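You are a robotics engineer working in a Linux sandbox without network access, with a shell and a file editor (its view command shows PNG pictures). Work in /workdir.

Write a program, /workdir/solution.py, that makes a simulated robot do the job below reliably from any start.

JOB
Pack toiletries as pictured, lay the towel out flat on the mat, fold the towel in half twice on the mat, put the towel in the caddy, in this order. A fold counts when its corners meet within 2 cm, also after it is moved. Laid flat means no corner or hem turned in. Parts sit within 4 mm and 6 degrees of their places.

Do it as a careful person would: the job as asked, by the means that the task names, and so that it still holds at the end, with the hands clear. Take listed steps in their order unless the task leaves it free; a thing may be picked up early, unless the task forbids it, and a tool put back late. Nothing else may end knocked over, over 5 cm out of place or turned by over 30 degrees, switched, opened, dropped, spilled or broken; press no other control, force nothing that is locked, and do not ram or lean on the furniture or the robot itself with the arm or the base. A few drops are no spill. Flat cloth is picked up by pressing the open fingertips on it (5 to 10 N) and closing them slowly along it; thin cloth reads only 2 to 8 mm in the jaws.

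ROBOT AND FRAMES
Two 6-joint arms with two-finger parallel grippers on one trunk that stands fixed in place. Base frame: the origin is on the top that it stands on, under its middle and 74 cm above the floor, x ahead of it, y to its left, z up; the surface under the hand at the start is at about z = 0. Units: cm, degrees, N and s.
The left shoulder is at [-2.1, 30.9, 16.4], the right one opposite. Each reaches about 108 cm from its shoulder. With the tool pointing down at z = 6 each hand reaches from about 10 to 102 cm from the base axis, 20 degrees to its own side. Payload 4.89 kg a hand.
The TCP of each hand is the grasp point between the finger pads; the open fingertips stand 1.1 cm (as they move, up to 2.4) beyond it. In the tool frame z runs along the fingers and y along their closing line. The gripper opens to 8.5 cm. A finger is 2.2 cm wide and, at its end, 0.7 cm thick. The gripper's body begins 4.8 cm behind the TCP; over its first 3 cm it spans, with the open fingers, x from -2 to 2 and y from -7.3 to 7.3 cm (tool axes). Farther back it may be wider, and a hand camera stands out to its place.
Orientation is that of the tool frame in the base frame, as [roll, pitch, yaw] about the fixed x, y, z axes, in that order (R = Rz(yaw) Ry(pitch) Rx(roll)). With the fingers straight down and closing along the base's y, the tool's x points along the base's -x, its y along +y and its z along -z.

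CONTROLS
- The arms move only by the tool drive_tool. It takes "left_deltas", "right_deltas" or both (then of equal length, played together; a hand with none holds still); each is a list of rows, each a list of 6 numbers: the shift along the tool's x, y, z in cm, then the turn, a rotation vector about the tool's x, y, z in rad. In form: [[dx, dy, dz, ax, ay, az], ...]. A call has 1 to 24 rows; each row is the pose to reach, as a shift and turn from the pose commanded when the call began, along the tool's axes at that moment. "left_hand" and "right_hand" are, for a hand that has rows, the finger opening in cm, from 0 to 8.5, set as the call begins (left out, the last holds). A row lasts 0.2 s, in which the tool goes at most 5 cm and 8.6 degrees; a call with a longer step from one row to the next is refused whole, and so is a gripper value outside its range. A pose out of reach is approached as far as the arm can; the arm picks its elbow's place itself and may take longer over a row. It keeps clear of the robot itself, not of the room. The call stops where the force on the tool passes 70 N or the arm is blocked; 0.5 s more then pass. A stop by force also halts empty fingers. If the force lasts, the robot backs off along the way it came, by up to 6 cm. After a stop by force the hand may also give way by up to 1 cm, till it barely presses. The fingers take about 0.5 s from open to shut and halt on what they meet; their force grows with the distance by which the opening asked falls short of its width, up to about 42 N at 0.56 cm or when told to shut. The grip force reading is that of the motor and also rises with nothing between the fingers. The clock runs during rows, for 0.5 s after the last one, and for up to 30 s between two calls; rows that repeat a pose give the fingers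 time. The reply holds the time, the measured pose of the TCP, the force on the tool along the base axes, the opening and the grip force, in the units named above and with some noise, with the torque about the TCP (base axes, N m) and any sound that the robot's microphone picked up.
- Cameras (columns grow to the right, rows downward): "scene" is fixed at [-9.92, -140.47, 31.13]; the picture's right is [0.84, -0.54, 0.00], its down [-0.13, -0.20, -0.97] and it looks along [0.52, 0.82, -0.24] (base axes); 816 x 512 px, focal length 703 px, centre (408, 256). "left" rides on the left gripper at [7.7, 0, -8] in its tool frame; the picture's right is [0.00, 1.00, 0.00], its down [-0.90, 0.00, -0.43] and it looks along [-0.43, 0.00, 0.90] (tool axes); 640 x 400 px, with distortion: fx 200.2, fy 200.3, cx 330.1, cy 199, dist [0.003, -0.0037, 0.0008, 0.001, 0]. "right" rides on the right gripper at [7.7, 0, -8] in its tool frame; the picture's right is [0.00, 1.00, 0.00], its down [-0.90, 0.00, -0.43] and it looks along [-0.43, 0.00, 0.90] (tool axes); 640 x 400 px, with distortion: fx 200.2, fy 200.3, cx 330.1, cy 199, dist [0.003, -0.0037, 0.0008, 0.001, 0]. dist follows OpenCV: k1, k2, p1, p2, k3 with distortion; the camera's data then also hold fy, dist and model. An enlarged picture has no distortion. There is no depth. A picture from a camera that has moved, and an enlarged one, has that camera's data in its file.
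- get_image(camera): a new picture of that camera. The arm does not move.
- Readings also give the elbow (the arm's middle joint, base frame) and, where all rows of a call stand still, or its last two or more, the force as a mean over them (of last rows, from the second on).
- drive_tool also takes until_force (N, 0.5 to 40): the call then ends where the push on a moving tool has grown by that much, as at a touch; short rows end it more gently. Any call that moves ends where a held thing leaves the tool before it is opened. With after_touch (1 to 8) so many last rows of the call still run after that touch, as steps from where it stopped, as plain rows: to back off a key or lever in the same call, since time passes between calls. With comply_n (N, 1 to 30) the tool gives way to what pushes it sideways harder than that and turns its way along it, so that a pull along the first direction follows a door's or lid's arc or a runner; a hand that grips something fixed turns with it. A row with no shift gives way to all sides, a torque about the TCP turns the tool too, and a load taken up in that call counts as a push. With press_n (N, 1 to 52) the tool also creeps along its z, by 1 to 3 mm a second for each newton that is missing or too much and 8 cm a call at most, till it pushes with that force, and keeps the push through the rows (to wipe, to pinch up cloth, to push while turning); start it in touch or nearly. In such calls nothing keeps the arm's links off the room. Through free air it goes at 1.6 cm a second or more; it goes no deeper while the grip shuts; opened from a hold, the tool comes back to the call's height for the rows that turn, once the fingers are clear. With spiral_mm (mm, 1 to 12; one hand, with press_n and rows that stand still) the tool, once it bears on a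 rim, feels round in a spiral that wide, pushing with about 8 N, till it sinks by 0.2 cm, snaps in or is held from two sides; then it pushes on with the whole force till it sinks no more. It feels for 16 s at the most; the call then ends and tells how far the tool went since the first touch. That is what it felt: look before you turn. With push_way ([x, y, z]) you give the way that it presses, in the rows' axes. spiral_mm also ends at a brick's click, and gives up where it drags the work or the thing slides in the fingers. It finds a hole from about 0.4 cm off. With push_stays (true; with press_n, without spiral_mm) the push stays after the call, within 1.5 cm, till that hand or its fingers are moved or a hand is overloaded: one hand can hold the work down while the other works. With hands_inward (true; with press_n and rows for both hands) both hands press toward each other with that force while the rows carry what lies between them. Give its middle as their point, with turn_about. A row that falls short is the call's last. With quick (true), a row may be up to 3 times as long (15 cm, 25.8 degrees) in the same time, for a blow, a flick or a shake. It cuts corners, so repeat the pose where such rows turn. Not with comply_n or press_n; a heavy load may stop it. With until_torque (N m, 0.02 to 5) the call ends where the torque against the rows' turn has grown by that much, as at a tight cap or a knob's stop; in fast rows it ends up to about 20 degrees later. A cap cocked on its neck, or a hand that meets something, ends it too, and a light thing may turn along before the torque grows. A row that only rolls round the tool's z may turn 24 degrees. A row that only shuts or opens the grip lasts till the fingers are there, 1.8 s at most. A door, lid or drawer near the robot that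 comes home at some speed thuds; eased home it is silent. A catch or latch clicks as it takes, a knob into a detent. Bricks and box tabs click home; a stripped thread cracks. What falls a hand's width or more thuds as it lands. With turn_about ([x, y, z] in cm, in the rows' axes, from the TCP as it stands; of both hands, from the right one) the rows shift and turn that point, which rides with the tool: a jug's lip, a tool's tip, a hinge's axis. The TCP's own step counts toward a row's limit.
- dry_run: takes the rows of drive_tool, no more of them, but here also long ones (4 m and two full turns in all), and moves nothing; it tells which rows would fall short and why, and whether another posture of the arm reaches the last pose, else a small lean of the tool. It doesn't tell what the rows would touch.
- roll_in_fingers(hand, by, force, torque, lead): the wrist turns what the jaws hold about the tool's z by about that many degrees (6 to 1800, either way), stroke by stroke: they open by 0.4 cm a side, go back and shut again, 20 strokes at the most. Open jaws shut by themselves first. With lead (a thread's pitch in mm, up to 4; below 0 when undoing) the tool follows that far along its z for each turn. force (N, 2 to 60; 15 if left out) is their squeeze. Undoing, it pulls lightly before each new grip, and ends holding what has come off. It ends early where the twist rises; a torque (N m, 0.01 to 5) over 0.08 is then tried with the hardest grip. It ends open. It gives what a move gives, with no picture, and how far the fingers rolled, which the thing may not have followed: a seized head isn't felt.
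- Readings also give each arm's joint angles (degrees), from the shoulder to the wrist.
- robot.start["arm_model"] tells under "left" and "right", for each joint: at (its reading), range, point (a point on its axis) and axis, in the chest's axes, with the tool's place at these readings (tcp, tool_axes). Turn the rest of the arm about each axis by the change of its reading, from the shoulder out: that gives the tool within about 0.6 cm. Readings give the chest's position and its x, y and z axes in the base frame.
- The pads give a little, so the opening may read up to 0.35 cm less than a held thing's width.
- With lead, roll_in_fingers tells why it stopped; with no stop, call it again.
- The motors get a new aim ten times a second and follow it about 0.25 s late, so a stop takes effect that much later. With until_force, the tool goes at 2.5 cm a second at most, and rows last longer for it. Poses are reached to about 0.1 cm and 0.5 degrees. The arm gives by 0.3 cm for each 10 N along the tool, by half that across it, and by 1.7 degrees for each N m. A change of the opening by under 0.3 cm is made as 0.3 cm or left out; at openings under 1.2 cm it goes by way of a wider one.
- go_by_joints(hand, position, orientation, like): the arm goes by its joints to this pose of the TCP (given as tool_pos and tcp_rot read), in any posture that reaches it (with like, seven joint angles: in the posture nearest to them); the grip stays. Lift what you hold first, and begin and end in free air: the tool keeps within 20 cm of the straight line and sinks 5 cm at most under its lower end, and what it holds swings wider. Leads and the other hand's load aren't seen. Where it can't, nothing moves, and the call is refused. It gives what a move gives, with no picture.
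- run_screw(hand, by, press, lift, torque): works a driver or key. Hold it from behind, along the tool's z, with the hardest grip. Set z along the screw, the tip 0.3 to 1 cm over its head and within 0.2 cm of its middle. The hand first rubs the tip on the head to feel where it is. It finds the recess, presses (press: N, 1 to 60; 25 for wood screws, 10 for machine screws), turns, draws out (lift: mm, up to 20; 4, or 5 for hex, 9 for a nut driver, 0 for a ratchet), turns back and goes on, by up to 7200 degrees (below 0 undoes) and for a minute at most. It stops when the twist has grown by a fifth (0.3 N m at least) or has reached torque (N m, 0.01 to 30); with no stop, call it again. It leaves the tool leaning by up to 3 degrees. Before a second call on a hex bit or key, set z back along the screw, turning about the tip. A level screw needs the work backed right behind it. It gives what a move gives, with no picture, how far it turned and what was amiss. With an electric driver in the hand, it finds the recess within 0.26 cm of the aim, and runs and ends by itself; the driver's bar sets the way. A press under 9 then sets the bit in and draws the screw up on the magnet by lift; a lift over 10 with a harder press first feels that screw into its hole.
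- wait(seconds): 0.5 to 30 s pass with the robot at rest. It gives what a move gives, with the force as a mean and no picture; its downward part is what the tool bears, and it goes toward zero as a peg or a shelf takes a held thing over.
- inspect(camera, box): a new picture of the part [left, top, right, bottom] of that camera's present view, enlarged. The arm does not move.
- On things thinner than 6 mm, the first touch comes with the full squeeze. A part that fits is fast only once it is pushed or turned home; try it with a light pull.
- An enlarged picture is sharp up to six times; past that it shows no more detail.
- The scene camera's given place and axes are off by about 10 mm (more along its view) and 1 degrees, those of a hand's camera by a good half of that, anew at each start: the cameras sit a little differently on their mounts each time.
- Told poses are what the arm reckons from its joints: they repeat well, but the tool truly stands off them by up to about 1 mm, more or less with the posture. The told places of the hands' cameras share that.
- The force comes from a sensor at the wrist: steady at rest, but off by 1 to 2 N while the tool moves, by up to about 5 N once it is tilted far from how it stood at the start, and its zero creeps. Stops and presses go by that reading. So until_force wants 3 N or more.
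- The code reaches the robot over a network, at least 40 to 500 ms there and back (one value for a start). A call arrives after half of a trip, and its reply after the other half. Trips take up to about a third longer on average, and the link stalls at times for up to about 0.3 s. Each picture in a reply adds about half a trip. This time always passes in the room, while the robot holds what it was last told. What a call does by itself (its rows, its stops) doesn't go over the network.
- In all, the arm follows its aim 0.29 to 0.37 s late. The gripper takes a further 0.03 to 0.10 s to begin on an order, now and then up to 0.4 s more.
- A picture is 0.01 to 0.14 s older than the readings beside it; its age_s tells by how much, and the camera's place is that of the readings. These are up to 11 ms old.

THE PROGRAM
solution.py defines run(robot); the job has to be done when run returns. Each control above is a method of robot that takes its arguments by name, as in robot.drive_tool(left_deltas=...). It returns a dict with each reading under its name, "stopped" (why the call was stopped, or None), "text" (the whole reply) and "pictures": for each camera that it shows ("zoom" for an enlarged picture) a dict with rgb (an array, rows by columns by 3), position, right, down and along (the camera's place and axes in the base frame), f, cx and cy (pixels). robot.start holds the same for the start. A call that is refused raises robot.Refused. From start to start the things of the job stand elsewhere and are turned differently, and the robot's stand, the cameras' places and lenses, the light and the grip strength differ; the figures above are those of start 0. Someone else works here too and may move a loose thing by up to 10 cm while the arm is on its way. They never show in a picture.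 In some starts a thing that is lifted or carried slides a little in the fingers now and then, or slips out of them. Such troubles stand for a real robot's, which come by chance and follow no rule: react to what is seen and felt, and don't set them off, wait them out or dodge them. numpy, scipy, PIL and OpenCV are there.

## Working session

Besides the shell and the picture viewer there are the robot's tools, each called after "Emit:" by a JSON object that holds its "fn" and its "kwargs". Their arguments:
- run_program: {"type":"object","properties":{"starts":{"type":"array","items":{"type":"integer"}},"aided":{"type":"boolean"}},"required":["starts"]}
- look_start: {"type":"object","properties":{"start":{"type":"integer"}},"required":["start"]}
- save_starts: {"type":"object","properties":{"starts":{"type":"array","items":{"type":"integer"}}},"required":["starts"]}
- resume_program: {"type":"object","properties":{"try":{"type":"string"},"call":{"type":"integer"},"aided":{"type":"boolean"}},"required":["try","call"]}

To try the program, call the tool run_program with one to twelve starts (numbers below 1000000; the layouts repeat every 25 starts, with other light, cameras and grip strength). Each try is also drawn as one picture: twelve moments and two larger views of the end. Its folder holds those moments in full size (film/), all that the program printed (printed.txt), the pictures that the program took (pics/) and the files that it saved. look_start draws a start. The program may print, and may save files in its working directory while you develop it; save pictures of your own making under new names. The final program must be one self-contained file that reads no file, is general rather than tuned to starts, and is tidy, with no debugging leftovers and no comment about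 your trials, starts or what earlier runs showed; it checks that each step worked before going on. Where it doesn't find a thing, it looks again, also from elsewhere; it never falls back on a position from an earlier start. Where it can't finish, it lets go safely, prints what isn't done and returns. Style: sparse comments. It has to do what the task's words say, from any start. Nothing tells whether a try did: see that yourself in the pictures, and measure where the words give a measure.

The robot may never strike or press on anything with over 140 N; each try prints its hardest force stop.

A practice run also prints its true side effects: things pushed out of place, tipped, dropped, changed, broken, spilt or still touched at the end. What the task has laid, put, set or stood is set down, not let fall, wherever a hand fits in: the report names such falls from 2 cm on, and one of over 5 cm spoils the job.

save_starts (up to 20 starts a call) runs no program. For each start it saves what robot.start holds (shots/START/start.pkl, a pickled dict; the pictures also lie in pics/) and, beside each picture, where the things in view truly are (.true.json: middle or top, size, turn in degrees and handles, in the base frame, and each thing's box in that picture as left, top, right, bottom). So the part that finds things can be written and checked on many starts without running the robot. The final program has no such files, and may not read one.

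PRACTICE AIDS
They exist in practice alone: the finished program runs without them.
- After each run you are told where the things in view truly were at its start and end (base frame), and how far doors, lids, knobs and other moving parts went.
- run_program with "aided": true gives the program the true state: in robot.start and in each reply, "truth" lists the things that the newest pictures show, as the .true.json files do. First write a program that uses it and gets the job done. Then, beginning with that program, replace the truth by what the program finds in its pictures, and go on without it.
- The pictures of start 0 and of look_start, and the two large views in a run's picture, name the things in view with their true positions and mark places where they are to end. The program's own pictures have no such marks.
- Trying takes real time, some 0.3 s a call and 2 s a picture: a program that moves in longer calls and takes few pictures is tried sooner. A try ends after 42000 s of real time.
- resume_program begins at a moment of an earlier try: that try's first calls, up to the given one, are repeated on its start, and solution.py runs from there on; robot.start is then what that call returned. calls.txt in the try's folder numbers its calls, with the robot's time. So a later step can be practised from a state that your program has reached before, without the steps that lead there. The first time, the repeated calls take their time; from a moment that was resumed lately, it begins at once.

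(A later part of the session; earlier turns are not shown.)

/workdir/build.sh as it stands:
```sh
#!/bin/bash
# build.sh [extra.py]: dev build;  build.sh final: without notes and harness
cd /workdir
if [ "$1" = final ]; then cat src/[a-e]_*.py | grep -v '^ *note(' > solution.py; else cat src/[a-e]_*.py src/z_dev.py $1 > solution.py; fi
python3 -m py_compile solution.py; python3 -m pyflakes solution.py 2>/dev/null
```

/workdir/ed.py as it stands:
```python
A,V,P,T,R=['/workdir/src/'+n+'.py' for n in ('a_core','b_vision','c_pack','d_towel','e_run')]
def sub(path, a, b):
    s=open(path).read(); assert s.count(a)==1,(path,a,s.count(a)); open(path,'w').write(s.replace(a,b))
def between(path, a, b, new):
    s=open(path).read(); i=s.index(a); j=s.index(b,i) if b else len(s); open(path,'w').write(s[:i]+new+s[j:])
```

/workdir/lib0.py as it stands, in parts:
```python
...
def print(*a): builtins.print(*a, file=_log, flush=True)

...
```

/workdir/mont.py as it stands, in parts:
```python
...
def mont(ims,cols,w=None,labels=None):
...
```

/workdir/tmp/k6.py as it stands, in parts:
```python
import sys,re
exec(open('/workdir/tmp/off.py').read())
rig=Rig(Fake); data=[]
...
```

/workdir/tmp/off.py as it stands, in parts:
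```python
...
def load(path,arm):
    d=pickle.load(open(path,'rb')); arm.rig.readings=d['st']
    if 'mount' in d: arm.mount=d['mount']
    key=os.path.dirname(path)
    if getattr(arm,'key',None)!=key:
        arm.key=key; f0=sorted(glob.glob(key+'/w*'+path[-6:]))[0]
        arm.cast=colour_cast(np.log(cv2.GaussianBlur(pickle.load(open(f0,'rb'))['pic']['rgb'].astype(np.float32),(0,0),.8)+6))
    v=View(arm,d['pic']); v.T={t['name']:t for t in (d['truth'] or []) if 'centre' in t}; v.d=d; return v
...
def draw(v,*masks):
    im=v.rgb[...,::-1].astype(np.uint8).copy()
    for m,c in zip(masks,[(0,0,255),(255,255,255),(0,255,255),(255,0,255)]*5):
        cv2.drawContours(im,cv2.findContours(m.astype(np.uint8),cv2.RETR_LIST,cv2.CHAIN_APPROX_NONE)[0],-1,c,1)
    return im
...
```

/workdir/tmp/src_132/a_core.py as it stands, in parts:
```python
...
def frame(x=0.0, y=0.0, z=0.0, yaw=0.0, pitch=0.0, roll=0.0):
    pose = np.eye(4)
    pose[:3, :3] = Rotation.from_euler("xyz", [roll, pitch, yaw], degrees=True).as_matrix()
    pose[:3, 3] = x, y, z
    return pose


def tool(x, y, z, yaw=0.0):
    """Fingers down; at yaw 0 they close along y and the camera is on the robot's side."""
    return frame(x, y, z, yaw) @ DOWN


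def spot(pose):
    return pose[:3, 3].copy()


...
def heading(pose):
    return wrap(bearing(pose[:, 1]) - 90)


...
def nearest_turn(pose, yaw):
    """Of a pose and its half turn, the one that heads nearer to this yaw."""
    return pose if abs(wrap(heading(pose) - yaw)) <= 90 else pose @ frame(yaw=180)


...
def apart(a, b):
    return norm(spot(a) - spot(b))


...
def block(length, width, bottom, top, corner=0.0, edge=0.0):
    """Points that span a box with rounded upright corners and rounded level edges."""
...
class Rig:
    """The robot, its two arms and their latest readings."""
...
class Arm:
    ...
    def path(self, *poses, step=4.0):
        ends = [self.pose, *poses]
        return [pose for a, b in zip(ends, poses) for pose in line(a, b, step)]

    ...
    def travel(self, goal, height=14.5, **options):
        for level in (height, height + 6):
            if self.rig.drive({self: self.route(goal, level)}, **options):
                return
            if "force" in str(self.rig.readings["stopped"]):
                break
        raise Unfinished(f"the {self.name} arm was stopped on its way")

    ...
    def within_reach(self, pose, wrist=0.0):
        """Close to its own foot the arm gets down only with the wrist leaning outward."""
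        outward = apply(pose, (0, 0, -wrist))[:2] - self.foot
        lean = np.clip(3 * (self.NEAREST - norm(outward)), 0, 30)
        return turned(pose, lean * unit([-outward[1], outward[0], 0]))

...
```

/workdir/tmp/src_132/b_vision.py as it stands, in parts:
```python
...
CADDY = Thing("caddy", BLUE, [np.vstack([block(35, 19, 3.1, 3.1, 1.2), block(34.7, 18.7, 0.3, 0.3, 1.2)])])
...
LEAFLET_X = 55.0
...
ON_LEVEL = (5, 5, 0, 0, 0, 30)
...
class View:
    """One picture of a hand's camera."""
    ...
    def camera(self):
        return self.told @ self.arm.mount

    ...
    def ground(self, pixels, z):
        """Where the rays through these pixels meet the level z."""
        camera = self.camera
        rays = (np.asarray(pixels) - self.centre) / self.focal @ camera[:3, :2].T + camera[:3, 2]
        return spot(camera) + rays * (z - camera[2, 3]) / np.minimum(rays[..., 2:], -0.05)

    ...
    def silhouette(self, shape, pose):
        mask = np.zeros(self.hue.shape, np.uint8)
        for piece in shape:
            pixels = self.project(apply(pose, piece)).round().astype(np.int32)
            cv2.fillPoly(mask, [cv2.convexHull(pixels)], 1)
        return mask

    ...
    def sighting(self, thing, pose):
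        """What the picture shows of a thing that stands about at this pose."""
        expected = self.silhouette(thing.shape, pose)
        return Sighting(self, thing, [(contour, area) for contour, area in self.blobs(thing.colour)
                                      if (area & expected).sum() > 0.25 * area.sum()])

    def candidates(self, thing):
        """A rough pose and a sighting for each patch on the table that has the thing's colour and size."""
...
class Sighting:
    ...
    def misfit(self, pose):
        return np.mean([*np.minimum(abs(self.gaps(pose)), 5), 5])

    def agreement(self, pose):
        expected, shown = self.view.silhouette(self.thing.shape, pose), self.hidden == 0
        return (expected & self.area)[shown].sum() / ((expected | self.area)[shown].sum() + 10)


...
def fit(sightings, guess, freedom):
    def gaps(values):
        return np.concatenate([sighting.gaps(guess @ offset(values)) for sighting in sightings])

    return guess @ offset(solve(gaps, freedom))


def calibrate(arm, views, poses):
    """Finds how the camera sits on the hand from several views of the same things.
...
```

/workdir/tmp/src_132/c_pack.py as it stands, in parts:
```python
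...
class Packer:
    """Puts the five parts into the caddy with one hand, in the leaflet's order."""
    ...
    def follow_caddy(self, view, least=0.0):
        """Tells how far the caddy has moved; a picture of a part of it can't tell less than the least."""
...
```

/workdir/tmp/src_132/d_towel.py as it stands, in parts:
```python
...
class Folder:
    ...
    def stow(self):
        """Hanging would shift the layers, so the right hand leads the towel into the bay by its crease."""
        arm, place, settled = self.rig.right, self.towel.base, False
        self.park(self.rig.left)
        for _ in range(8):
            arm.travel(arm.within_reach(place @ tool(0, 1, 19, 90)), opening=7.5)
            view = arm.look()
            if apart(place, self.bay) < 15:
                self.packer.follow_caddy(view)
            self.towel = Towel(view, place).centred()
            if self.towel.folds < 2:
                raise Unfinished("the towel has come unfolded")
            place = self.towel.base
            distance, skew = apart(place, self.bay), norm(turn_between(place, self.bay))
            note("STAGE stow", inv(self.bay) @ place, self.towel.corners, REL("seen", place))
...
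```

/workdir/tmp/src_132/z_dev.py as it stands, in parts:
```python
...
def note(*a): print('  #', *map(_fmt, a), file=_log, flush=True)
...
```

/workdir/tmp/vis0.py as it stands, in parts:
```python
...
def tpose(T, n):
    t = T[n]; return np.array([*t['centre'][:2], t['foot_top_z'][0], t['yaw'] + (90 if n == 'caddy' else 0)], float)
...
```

View /workdir/runs/132_start607/film.png

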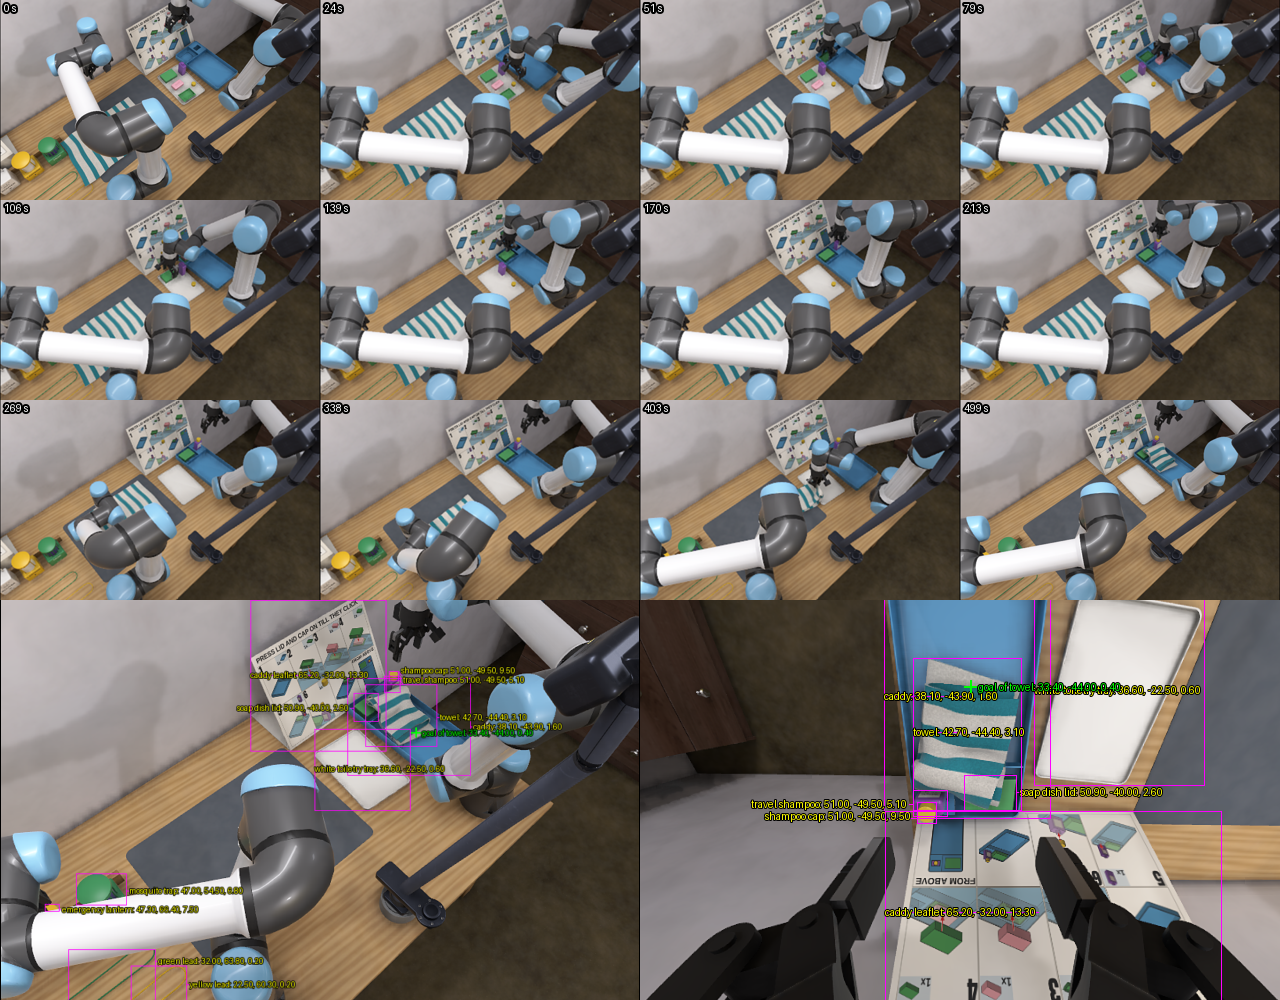

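```bash
cd /workdir && ls runs/132_start607/pics | tail -30; sed -n '195,260p' runs/132_start607/calls.txt | tr '\n' ';'; cat tmp/last.py; cat mont.py; cat runs/132_start607/pics/$(ls runs/132_start607/pics | grep json | tail -1)
```

```text
186_zoom.json
186_zoom.png
196_zoom.json
196_zoom.png
198_zoom.json
198_zoom.png
205_zoom.json
205_zoom.png
207_zoom.json
207_zoom.png
217_zoom.json
217_zoom.png
220_zoom.json
220_zoom.png
232_zoom.json
232_zoom.png
241_zoom.json
241_zoom.png
248_zoom.json
248_zoom.png
255_zoom.json
255_zoom.png
263_zoom.json
263_zoom.png
270_zoom.json
270_zoom.png
278_zoom.json
278_zoom.png
285_zoom.json
285_zoom.png
195 405.5 s inspect;196 411.2 s drive_tool;197 412.4 s drive_tool;198 416.5 s drive_tool;199 418.6 s drive_tool;200 420.0 s drive_tool;201 422.1 s drive_tool;202 426.1 s drive_tool;203 426.2 s inspect;204 428.5 s drive_tool;205 429.9 s drive_tool;206 431.6 s drive_tool;207 432.9 s drive_tool;208 434.3 s drive_tool;209 436.2 s drive_tool;210 436.4 s inspect;211 438.5 s drive_tool;212 439.8 s drive_tool;213 441.5 s drive_tool;214 442.8 s drive_tool;215 444.2 s drive_tool;216 446.1 s drive_tool;217 446.2 s inspect;218 448.4 s drive_tool;219 449.7 s drive_tool;220 451.4 s drive_tool;221 452.7 s drive_tool;222 454.1 s drive_tool;223 456.0 s drive_tool;224 456.2 s inspect;225 458.3 s drive_tool;226 459.7 s drive_tool;227 461.3 s drive_tool;228 462.6 s drive_tool;229 464.0 s drive_tool;230 465.9 s drive_tool;231 466.0 s inspect;232 468.1 s drive_tool;233 469.5 s drive_tool;234 471.1 s drive_tool;235 472.5 s drive_tool;236 473.9 s drive_tool;237 475.8 s drive_tool;238 475.9 s inspect;239 478.1 s drive_tool;240 479.4 s drive_tool;241 481.1 s drive_tool;242 482.4 s drive_tool;243 483.8 s drive_tool;244 485.7 s drive_tool;245 485.8 s inspect;246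 487.9 s drive_tool;247 489.3 s drive_tool;248 491.0 s drive_tool;249 493.1 s drive_tool;250 494.5 s drive_tool;251 497.4 s drive_tool;252 498.6 s drive_tool;import sys,glob,cv2,numpy as np
run=sys.argv[1]; k=int(sys.argv[2]) if len(sys.argv)>2 else -3
ims=[]
for d in sorted(glob.glob(f'runs/{run}_start*')):
    f=sorted(glob.glob(d+'/pics/*_zoom.png'))[k]
    im=cv2.imread(f); h,w=im.shape[:2]
    im=im[int(h*.0):int(h*.62),int(w*.28):int(w*.75)]
    im=cv2.resize(im,(440,int(440*im.shape[0]/im.shape[1])))
    cv2.putText(im,d.split('start')[1],(5,20),0,.7,(0,0,255),2); ims.append(im)
while len(ims)%4: ims.append(ims[0]*0)
cv2.imwrite('tmp/m.jpg',np.vstack([np.hstack(ims[i:i+4]) for i in range(0,len(ims),4)]))
import sys,cv2,numpy as np
def mont(ims,cols,w=None,labels=None):
    out=[]
    for i,im in enumerate(ims):
        if isinstance(im,str): im=cv2.imread(im)
        if w: im=cv2.resize(im,(w,int(im.shape[0]*w/im.shape[1])),interpolation=cv2.INTER_AREA)
        im=im.copy()
        if labels: cv2.putText(im,str(labels[i]),(5,22),0,0.7,(0,0,255),2)
        out.append(im)
    h=max(i.shape[0] for i in out);W=max(i.shape[1] for i in out)
    rows=(len(out)+cols-1)//cols
    M=np.zeros((rows*h,cols*W,3),np.uint8)
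    for k,im in enumerate(out):
        M[k//cols*h:k//cols*h+im.shape[0],k%cols*W:k%cols*W+im.shape[1]]=im
    return M
if __name__=='__main__':
    cv2.imwrite(sys.argv[1],mont(sys.argv[4:],int(sys.argv[2]),int(sys.argv[3]),list(range(len(sys.argv[4:])))))
{"position": [36.23, -43.65, 26.93], "right": [-0.0079, 1.0, -0.0036], "down": [0.9024, 0.0086, 0.4307], "along": [0.4307, 0.0002, -0.9024], "f": 187.7, "cx": 331.7, "cy": 198.5, "age_s": 0.024}
```

```bash
cd /workdir/runs/132_start607/pics && python3 /workdir/mont.py /workdir/tmp/m.jpg 3 520 205_zoom.png 207_zoom.png 217_zoom.png 220_zoom.png 232_zoom.png 241_zoom.png 248_zoom.png 255_zoom.png 263_zoom.png; ls | grep png | tail -22 | tr '\n' ' '; grep -n inspect ../calls.txt | tail -16 | tr '\n' ' '
```

```text
157_zoom.png 169_zoom.png 172_zoom.png 174_zoom.png 182_zoom.png 183_zoom.png 185_zoom.png 186_zoom.png 196_zoom.png 198_zoom.png 205_zoom.png 207_zoom.png 217_zoom.png 220_zoom.png 232_zoom.png 241_zoom.png 248_zoom.png 255_zoom.png 263_zoom.png 270_zoom.png 278_zoom.png 285_zoom.png 153:153 305.6 s inspect 154:154 305.8 s inspect 163:163 328.0 s inspect 165:165 331.4 s inspect 171:171 343.9 s inspect 173:173 347.9 s inspect 182:182 368.5 s inspect 185:185 377.2 s inspect 195:195 405.5 s inspect 203:203 426.2 s inspect 210:210 436.4 s inspect 217:217 446.2 s inspect 224:224 456.2 s inspect 231:231 466.0 s inspect 238:238 475.9 s inspect 245:245 485.8 s inspect 
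```

View /workdir/tmp/m.jpg

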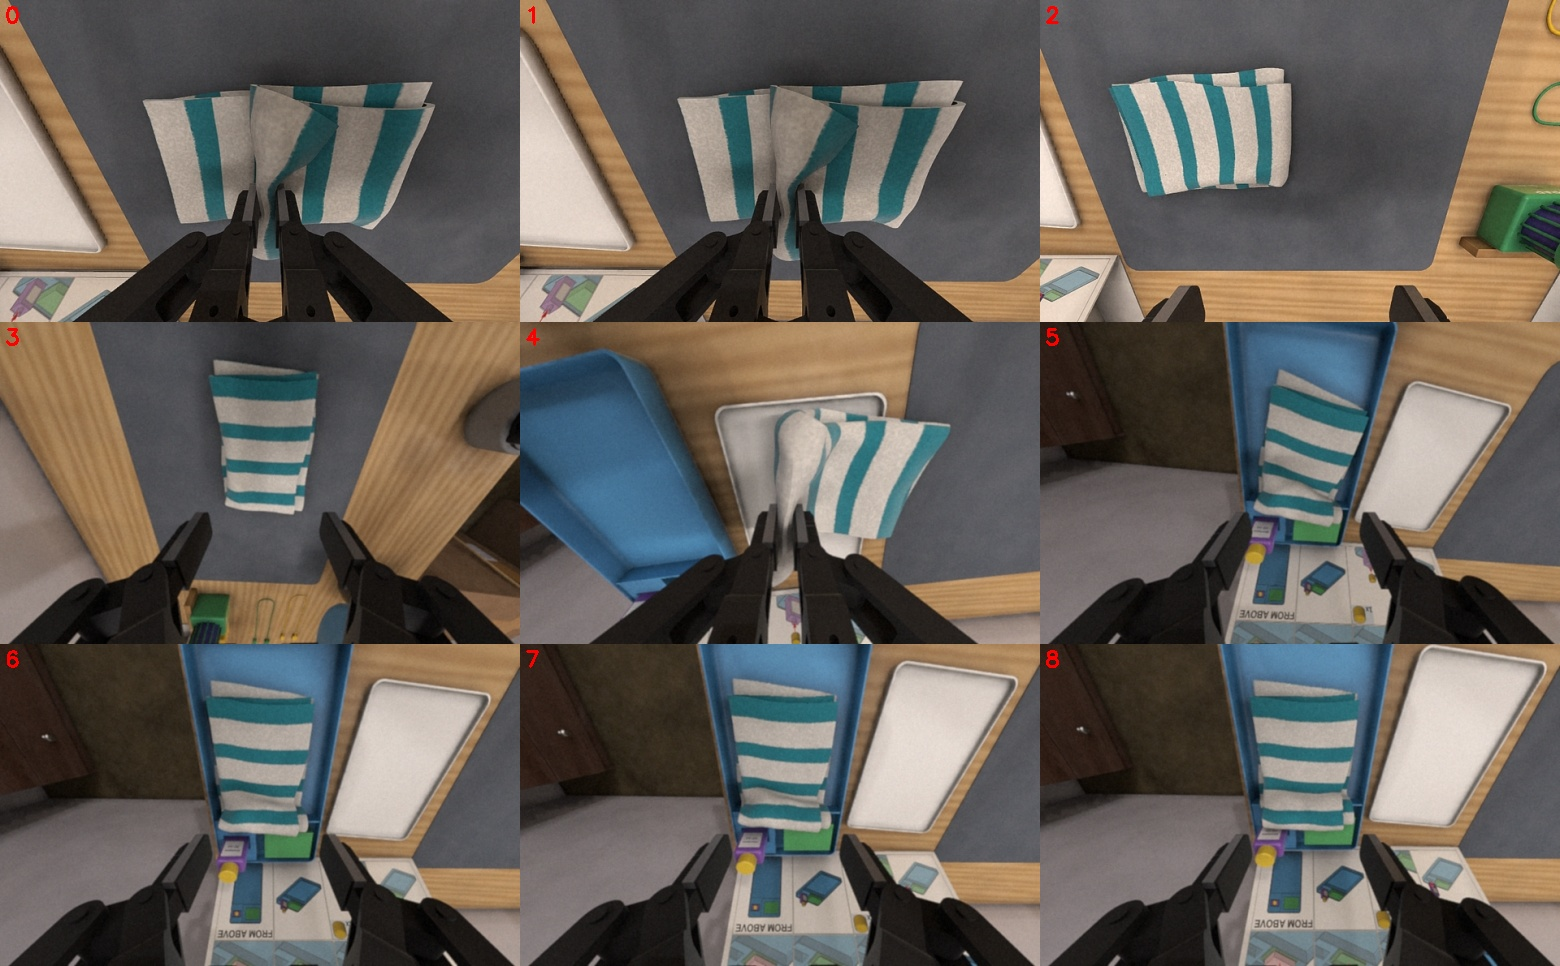

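```bash
cd /workdir && cat > tmp/pl.py <<'EOF'
exec(open('/workdir/tmp/off.py').read())
import json
def loadpng(path, arm, opening=7.5):
    j=json.load(open(path.replace('.png','.json'))); j['rgb']=cv2.imread(path)[...,::-1]
    cam=frame(*j['position']); cam[:3,:3]=np.transpose([j['right'],j['down'],j['along']])
    m=np.eye(4); m[:3,3]=7.7,0,-8; m[:3,:3]=np.transpose([[0,1,0],[-.9018,0,-.4321],[-.4321,0,.9018]])
    t=cam@inv(m)
    arm.rig.readings={f'{arm.name}_tool_pos':spot(t),f'{arm.name}_tcp_rot':Rotation.from_matrix(t[:3,:3]).as_euler('xyz',degrees=True),f'{arm.name}_opening':opening}
    return View(arm,j)
def calib(d, arm):
    fs=sorted(glob.glob(d+'/pics/*_zoom.png')); arm.cast=None; arm.mount=np.eye(4)
    v=[loadpng(f,arm,8.5) for f in fs[:4]]
    for g,s in v[0].candidates(CADDY):
        g=fit([s],g,ON_LEVEL)
        if s.agreement(g)>.7: break
    for w in v[1:]: g=fit([w.sighting(CADDY,g)],g,ON_LEVEL)
    found,gap=calibrate(arm,v[1:],{CADDY:g}); return nearest_turn(found[CADDY],0),fs
EOF
cat > tmp/t.py <<'EOF'
exec(open('/workdir/tmp/pl.py').read())
rig=Rig(Fake); arm=rig.right; p=Packer(arm)
d='/workdir/runs/132_start607'; p.caddy,fs=calib(d,arm); print(spot(p.caddy),heading(p.caddy)); ims=[]
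for n in (232,241,248,255,263,270):
    v=loadpng(f'{d}/pics/{n}_zoom.png',arm,1 if n==232 else 7.5); p.follow_caddy(v); s=v.sighting(CADDY,p.caddy)
    print(n,spot(p.caddy),heading(p.caddy),s.misfit(p.caddy))
    im=draw(v,s.area,v.silhouette(CADDY.shape,p.caddy))
    for x,y in s.outline: cv2.circle(im,(int(x),int(y)),1,(0,255,255),-1)
    ims.append(im[:340,170:520] if n>232 else im[30:370,:350])
cv2.imwrite('/workdir/tmp/m.jpg',mont(ims[:3],3,520))
EOF
python3 tmp/t.py
```

```text
[ 36.23 -43.53   0.  ] 0.7712492232086561
232 [ 36.23 -43.61   0.  ] 0.5074290057907547 0.4739309709467815
241 [ 40.52 -43.5    0.  ] 0.7446531779783072 2.8306579175351216
248 [ 42.37 -43.48   0.  ] 0.8445977561473512 2.67825645772804
255 [ 43.96 -43.47   0.  ] 0.8477092420123142 2.7988306980161526
263 [ 45.53 -43.42   0.  ] 0.828758277157533 2.821699976681251
270 [ 46.46 -43.53   0.  ] 0.6133736907757452 2.829075504010429
```

View /workdir/tmp/m.jpg

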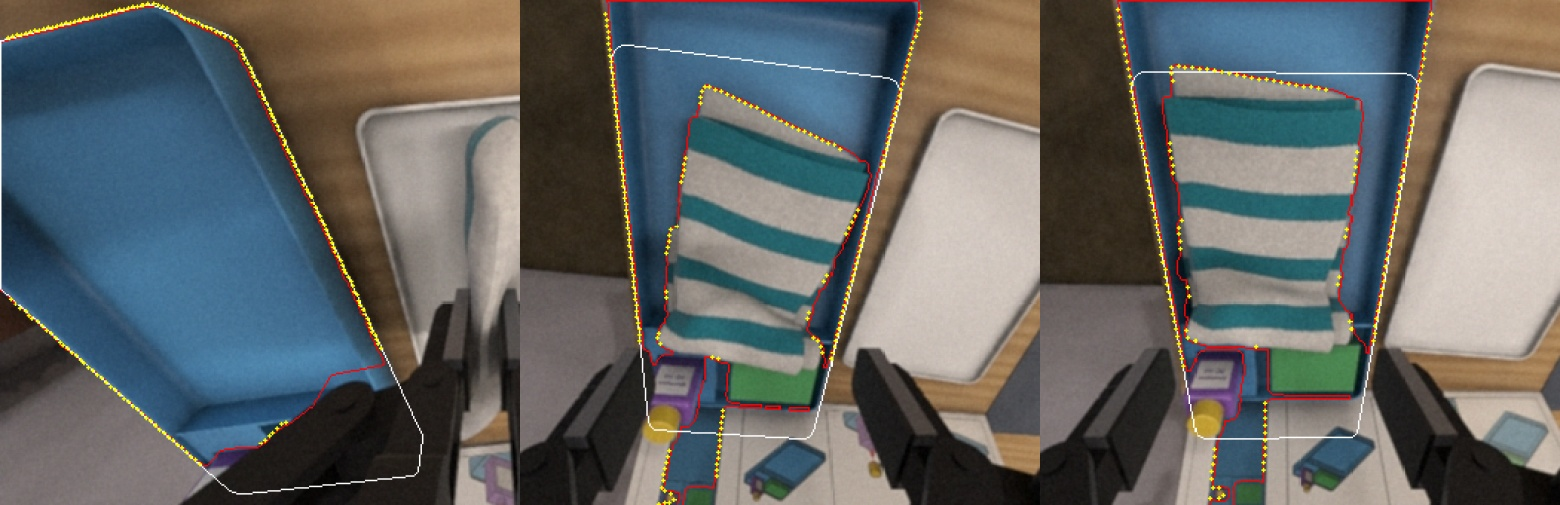

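```bash
cd /workdir && nproc && cat > tmp/t.py <<'EOF'
exec(open('/workdir/tmp/pl.py').read())
import multiprocessing as mp, random
def clean(s):
    v=s.view; o=s.outline
    if len(o)<5: return s
    area=s.area & v.silhouette([block(2*LEAFLET_X+2,400,3.1,3.1)*0+np.array([(x,y,3.1) for x in (0,LEAFLET_X+1) for y in (v.camera[1,3]-30,v.camera[1,3]+30)]*2)],np.eye(4)) if 0 else s.area
    pts=np.argwhere(area)[:,::-1]; pts=pts[v.ground(pts,3.1)[:,0]<LEAFLET_X+1]
    h=ConvexHull(pts).equations
    s.outline=o[abs((o@h[:,:2].T+h[:,2]).max(1))<4]
    return s
def follow(v,pose,c):
    p0=pose
    for _ in range(2):
        s=v.sighting(CADDY,pose); s=clean(s) if c else s
        pose=fit([s],pose,ON_LEVEL)
    return pose, s.agreement(pose)-s.agreement(p0)
def job(f):
    rig=Rig(Fake); arm=rig.right
    try: v=load(f,arm); T=nearest_turn(tpose(v.T,CADDY),0); T[2,3]=0
    except Exception as e: return None
    out=[]
    for c in (0,1):
        p,da=follow(v,T,c); out+=[apart(p,T),da]
    return f,out
fs=[f for f in glob.glob('runs/*/w*_stow_r.pkl') if int(f.split('/')[1].split('_')[0])>=80]
def near(f):
    d=pickle.load(open(f,'rb')); c=[t for t in d['truth'] or [] if t['name']=='caddy' and 'centre' in t]
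    return c and abs(c[0]['centre'][1]-d['st']['right_tool_pos'][1])<12
fs=[f for f in fs if near(f)]; print(len(fs))
R=[r for r in mp.Pool().map(job,fs) if r]
E=np.array([r[1] for r in R]); print(np.percentile(E,[0,50,90,100],axis=0))
for f,o in sorted(R,key=lambda r:-max(r[1][0],r[1][2]))[:10]: print(f,np.round(o,3))
rig=Rig(Fake); arm=rig.right
d='/workdir/runs/132_start607'; T,_=calib(d,arm)
for n in (241,248,255,263,270):
    v=loadpng(f'{d}/pics/{n}_zoom.png',arm); print(n,[(spot(p)-spot(T),round(a,3)) for p,a in (follow(v,T,0),follow(v,T,1))])
EOF
python3 tmp/t.py
```

```text
2
91
[[ 0.01 -0.01  0.01 -0.01]
 [ 0.07 -0.    0.07  0.  ]
 [ 0.12  0.    0.12  0.  ]
 [ 0.18  0.01  0.18  0.01]]
runs/107_start313/w212_stow_r.pkl [0.18 0.   0.18 0.  ]
runs/094_start54/w208_stow_r.pkl [0.16 0.01 0.16 0.01]
runs/107_start324/w232_stow_r.pkl [ 0.15 -0.    0.15 -0.  ]
runs/119_start322/w124_stow_r.pkl [0.14 0.   0.14 0.  ]
runs/094_start54/w215_stow_r.pkl [0.14 0.   0.14 0.  ]
runs/094_start38/w204_stow_r.pkl [0.13 0.   0.13 0.  ]
runs/106_start304/w200_stow_r.pkl [0.12 0.   0.12 0.  ]
runs/100_start59/w209_stow_r.pkl [ 0.12 -0.01  0.12 -0.01]
runs/107_start317/w202_stow_r.pkl [0.12 0.   0.12 0.  ]
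runs/107_start322/w252_stow_r.pkl [ 0.12 -0.    0.12 -0.  ]
241 [(array([4.34, 0.03, 0.  ]), np.float64(-0.222)), (array([ 0.4 , -0.02,  0.  ]), np.float64(-0.002))]
248 [(array([6.14, 0.06, 0.  ]), np.float64(-0.26)), (array([2.48, 0.  , 0.  ]), np.float64(-0.005))]
255 [(array([7.73, 0.06, 0.  ]), np.float64(-0.239)), (array([ 1.66, -0.03,  0.  ]), np.float64(-0.002))]
263 [(array([9.24, 0.11, 0.  ]), np.float64(-0.255)), (array([2.06, 0.01, 0.  ]), np.float64(-0.005))]
270 [(array([ 8.26, -0.02,  0.  ]), np.float64(-0.06)), (array([ 1.7 , -0.09,  0.  ]), np.float64(-0.001))]
```

```bash
cd /workdir && cat > tmp/e.py <<'EOF'
from ed import *
sub(P, """        for _ in range(2):
            pose = fit([view.sighting(CADDY, pose)], pose, ON_LEVEL)
        moved =""", """        for _ in range(2):
            seen = view.sighting(CADDY, pose)
            pose = fit([seen], pose, ON_LEVEL)
        if seen.agreement(pose) < seen.agreement(self.caddy) - 0.03:
            note("TAG [stray caddy fit]")
            return 0
        moved =""")
sub(T, """            arm.travel(arm.within_reach(place @ tool(0, 1, 19, 90)), opening=7.5)
""", """            middle = self.bay if apart(place, self.bay) < 10 else place
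            arm.travel(arm.within_reach(middle @ tool(0, 1, 19, 90)), opening=7.5)
""")
EOF
PYTHONPATH=. python3 tmp/e.py; grep -h "STAGE stow " runs/1[0-2][0-9]_*/log.txt | awk '{print}' | sed -E 's/.*STAGE stow \[([^]]*)\].*/\1/' | awk '{d=sqrt($1*$1+$2*$2); if (d<15 && d>1.3) print d, $0}' | sort -n | awk 'NR%4==1 || $1>6'
```

```text
1.317 1.21 0.52 0.   0.71
1.71207  1.36  1.04  0.   -5.29
4.90561 -1.93  4.51  0.   -6.13
5.11789 -1.18  4.98  0.   -3.22
5.37611 -1.95  5.01  0.   -5.91
5.66212 -0.5   5.64  0.   -3.42
5.90147 -1.95  5.57  0.   -3.76
6.16235 -2.55  5.61  0.   -2.8 
6.1859 -1.38  6.03  0.   -9.38
6.18935 -2.05  5.84  0.   -5.29
6.20823 -2.05  5.86  0.   -4.42
6.83937 -2.49  6.37  0.   -2.03
14.0162 -11.36   8.21   0.    78.51
```

```bash
cd /workdir && ./build.sh final; cp solution.py tmp/final_133.py; cp -r src tmp/src_133; sed -n '/def follow_caddy/,/def notice/p' solution.py
```

```text
    def follow_caddy(self, view, least=0.0):
        """Tells how far the caddy has moved; a picture of a part of it can't tell less than the least."""
        pose = self.caddy
        for _ in range(2):
            seen = view.sighting(CADDY, pose)
            pose = fit([seen], pose, ON_LEVEL)
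        if seen.agreement(pose) < seen.agreement(self.caddy) - 0.03:
            return 0
        moved = norm(apply(pose, DISH.seat) - apply(self.caddy, DISH.seat))
        if moved > least:
            self.caddy = pose
        return moved

    def notice(self, view, parts):
```

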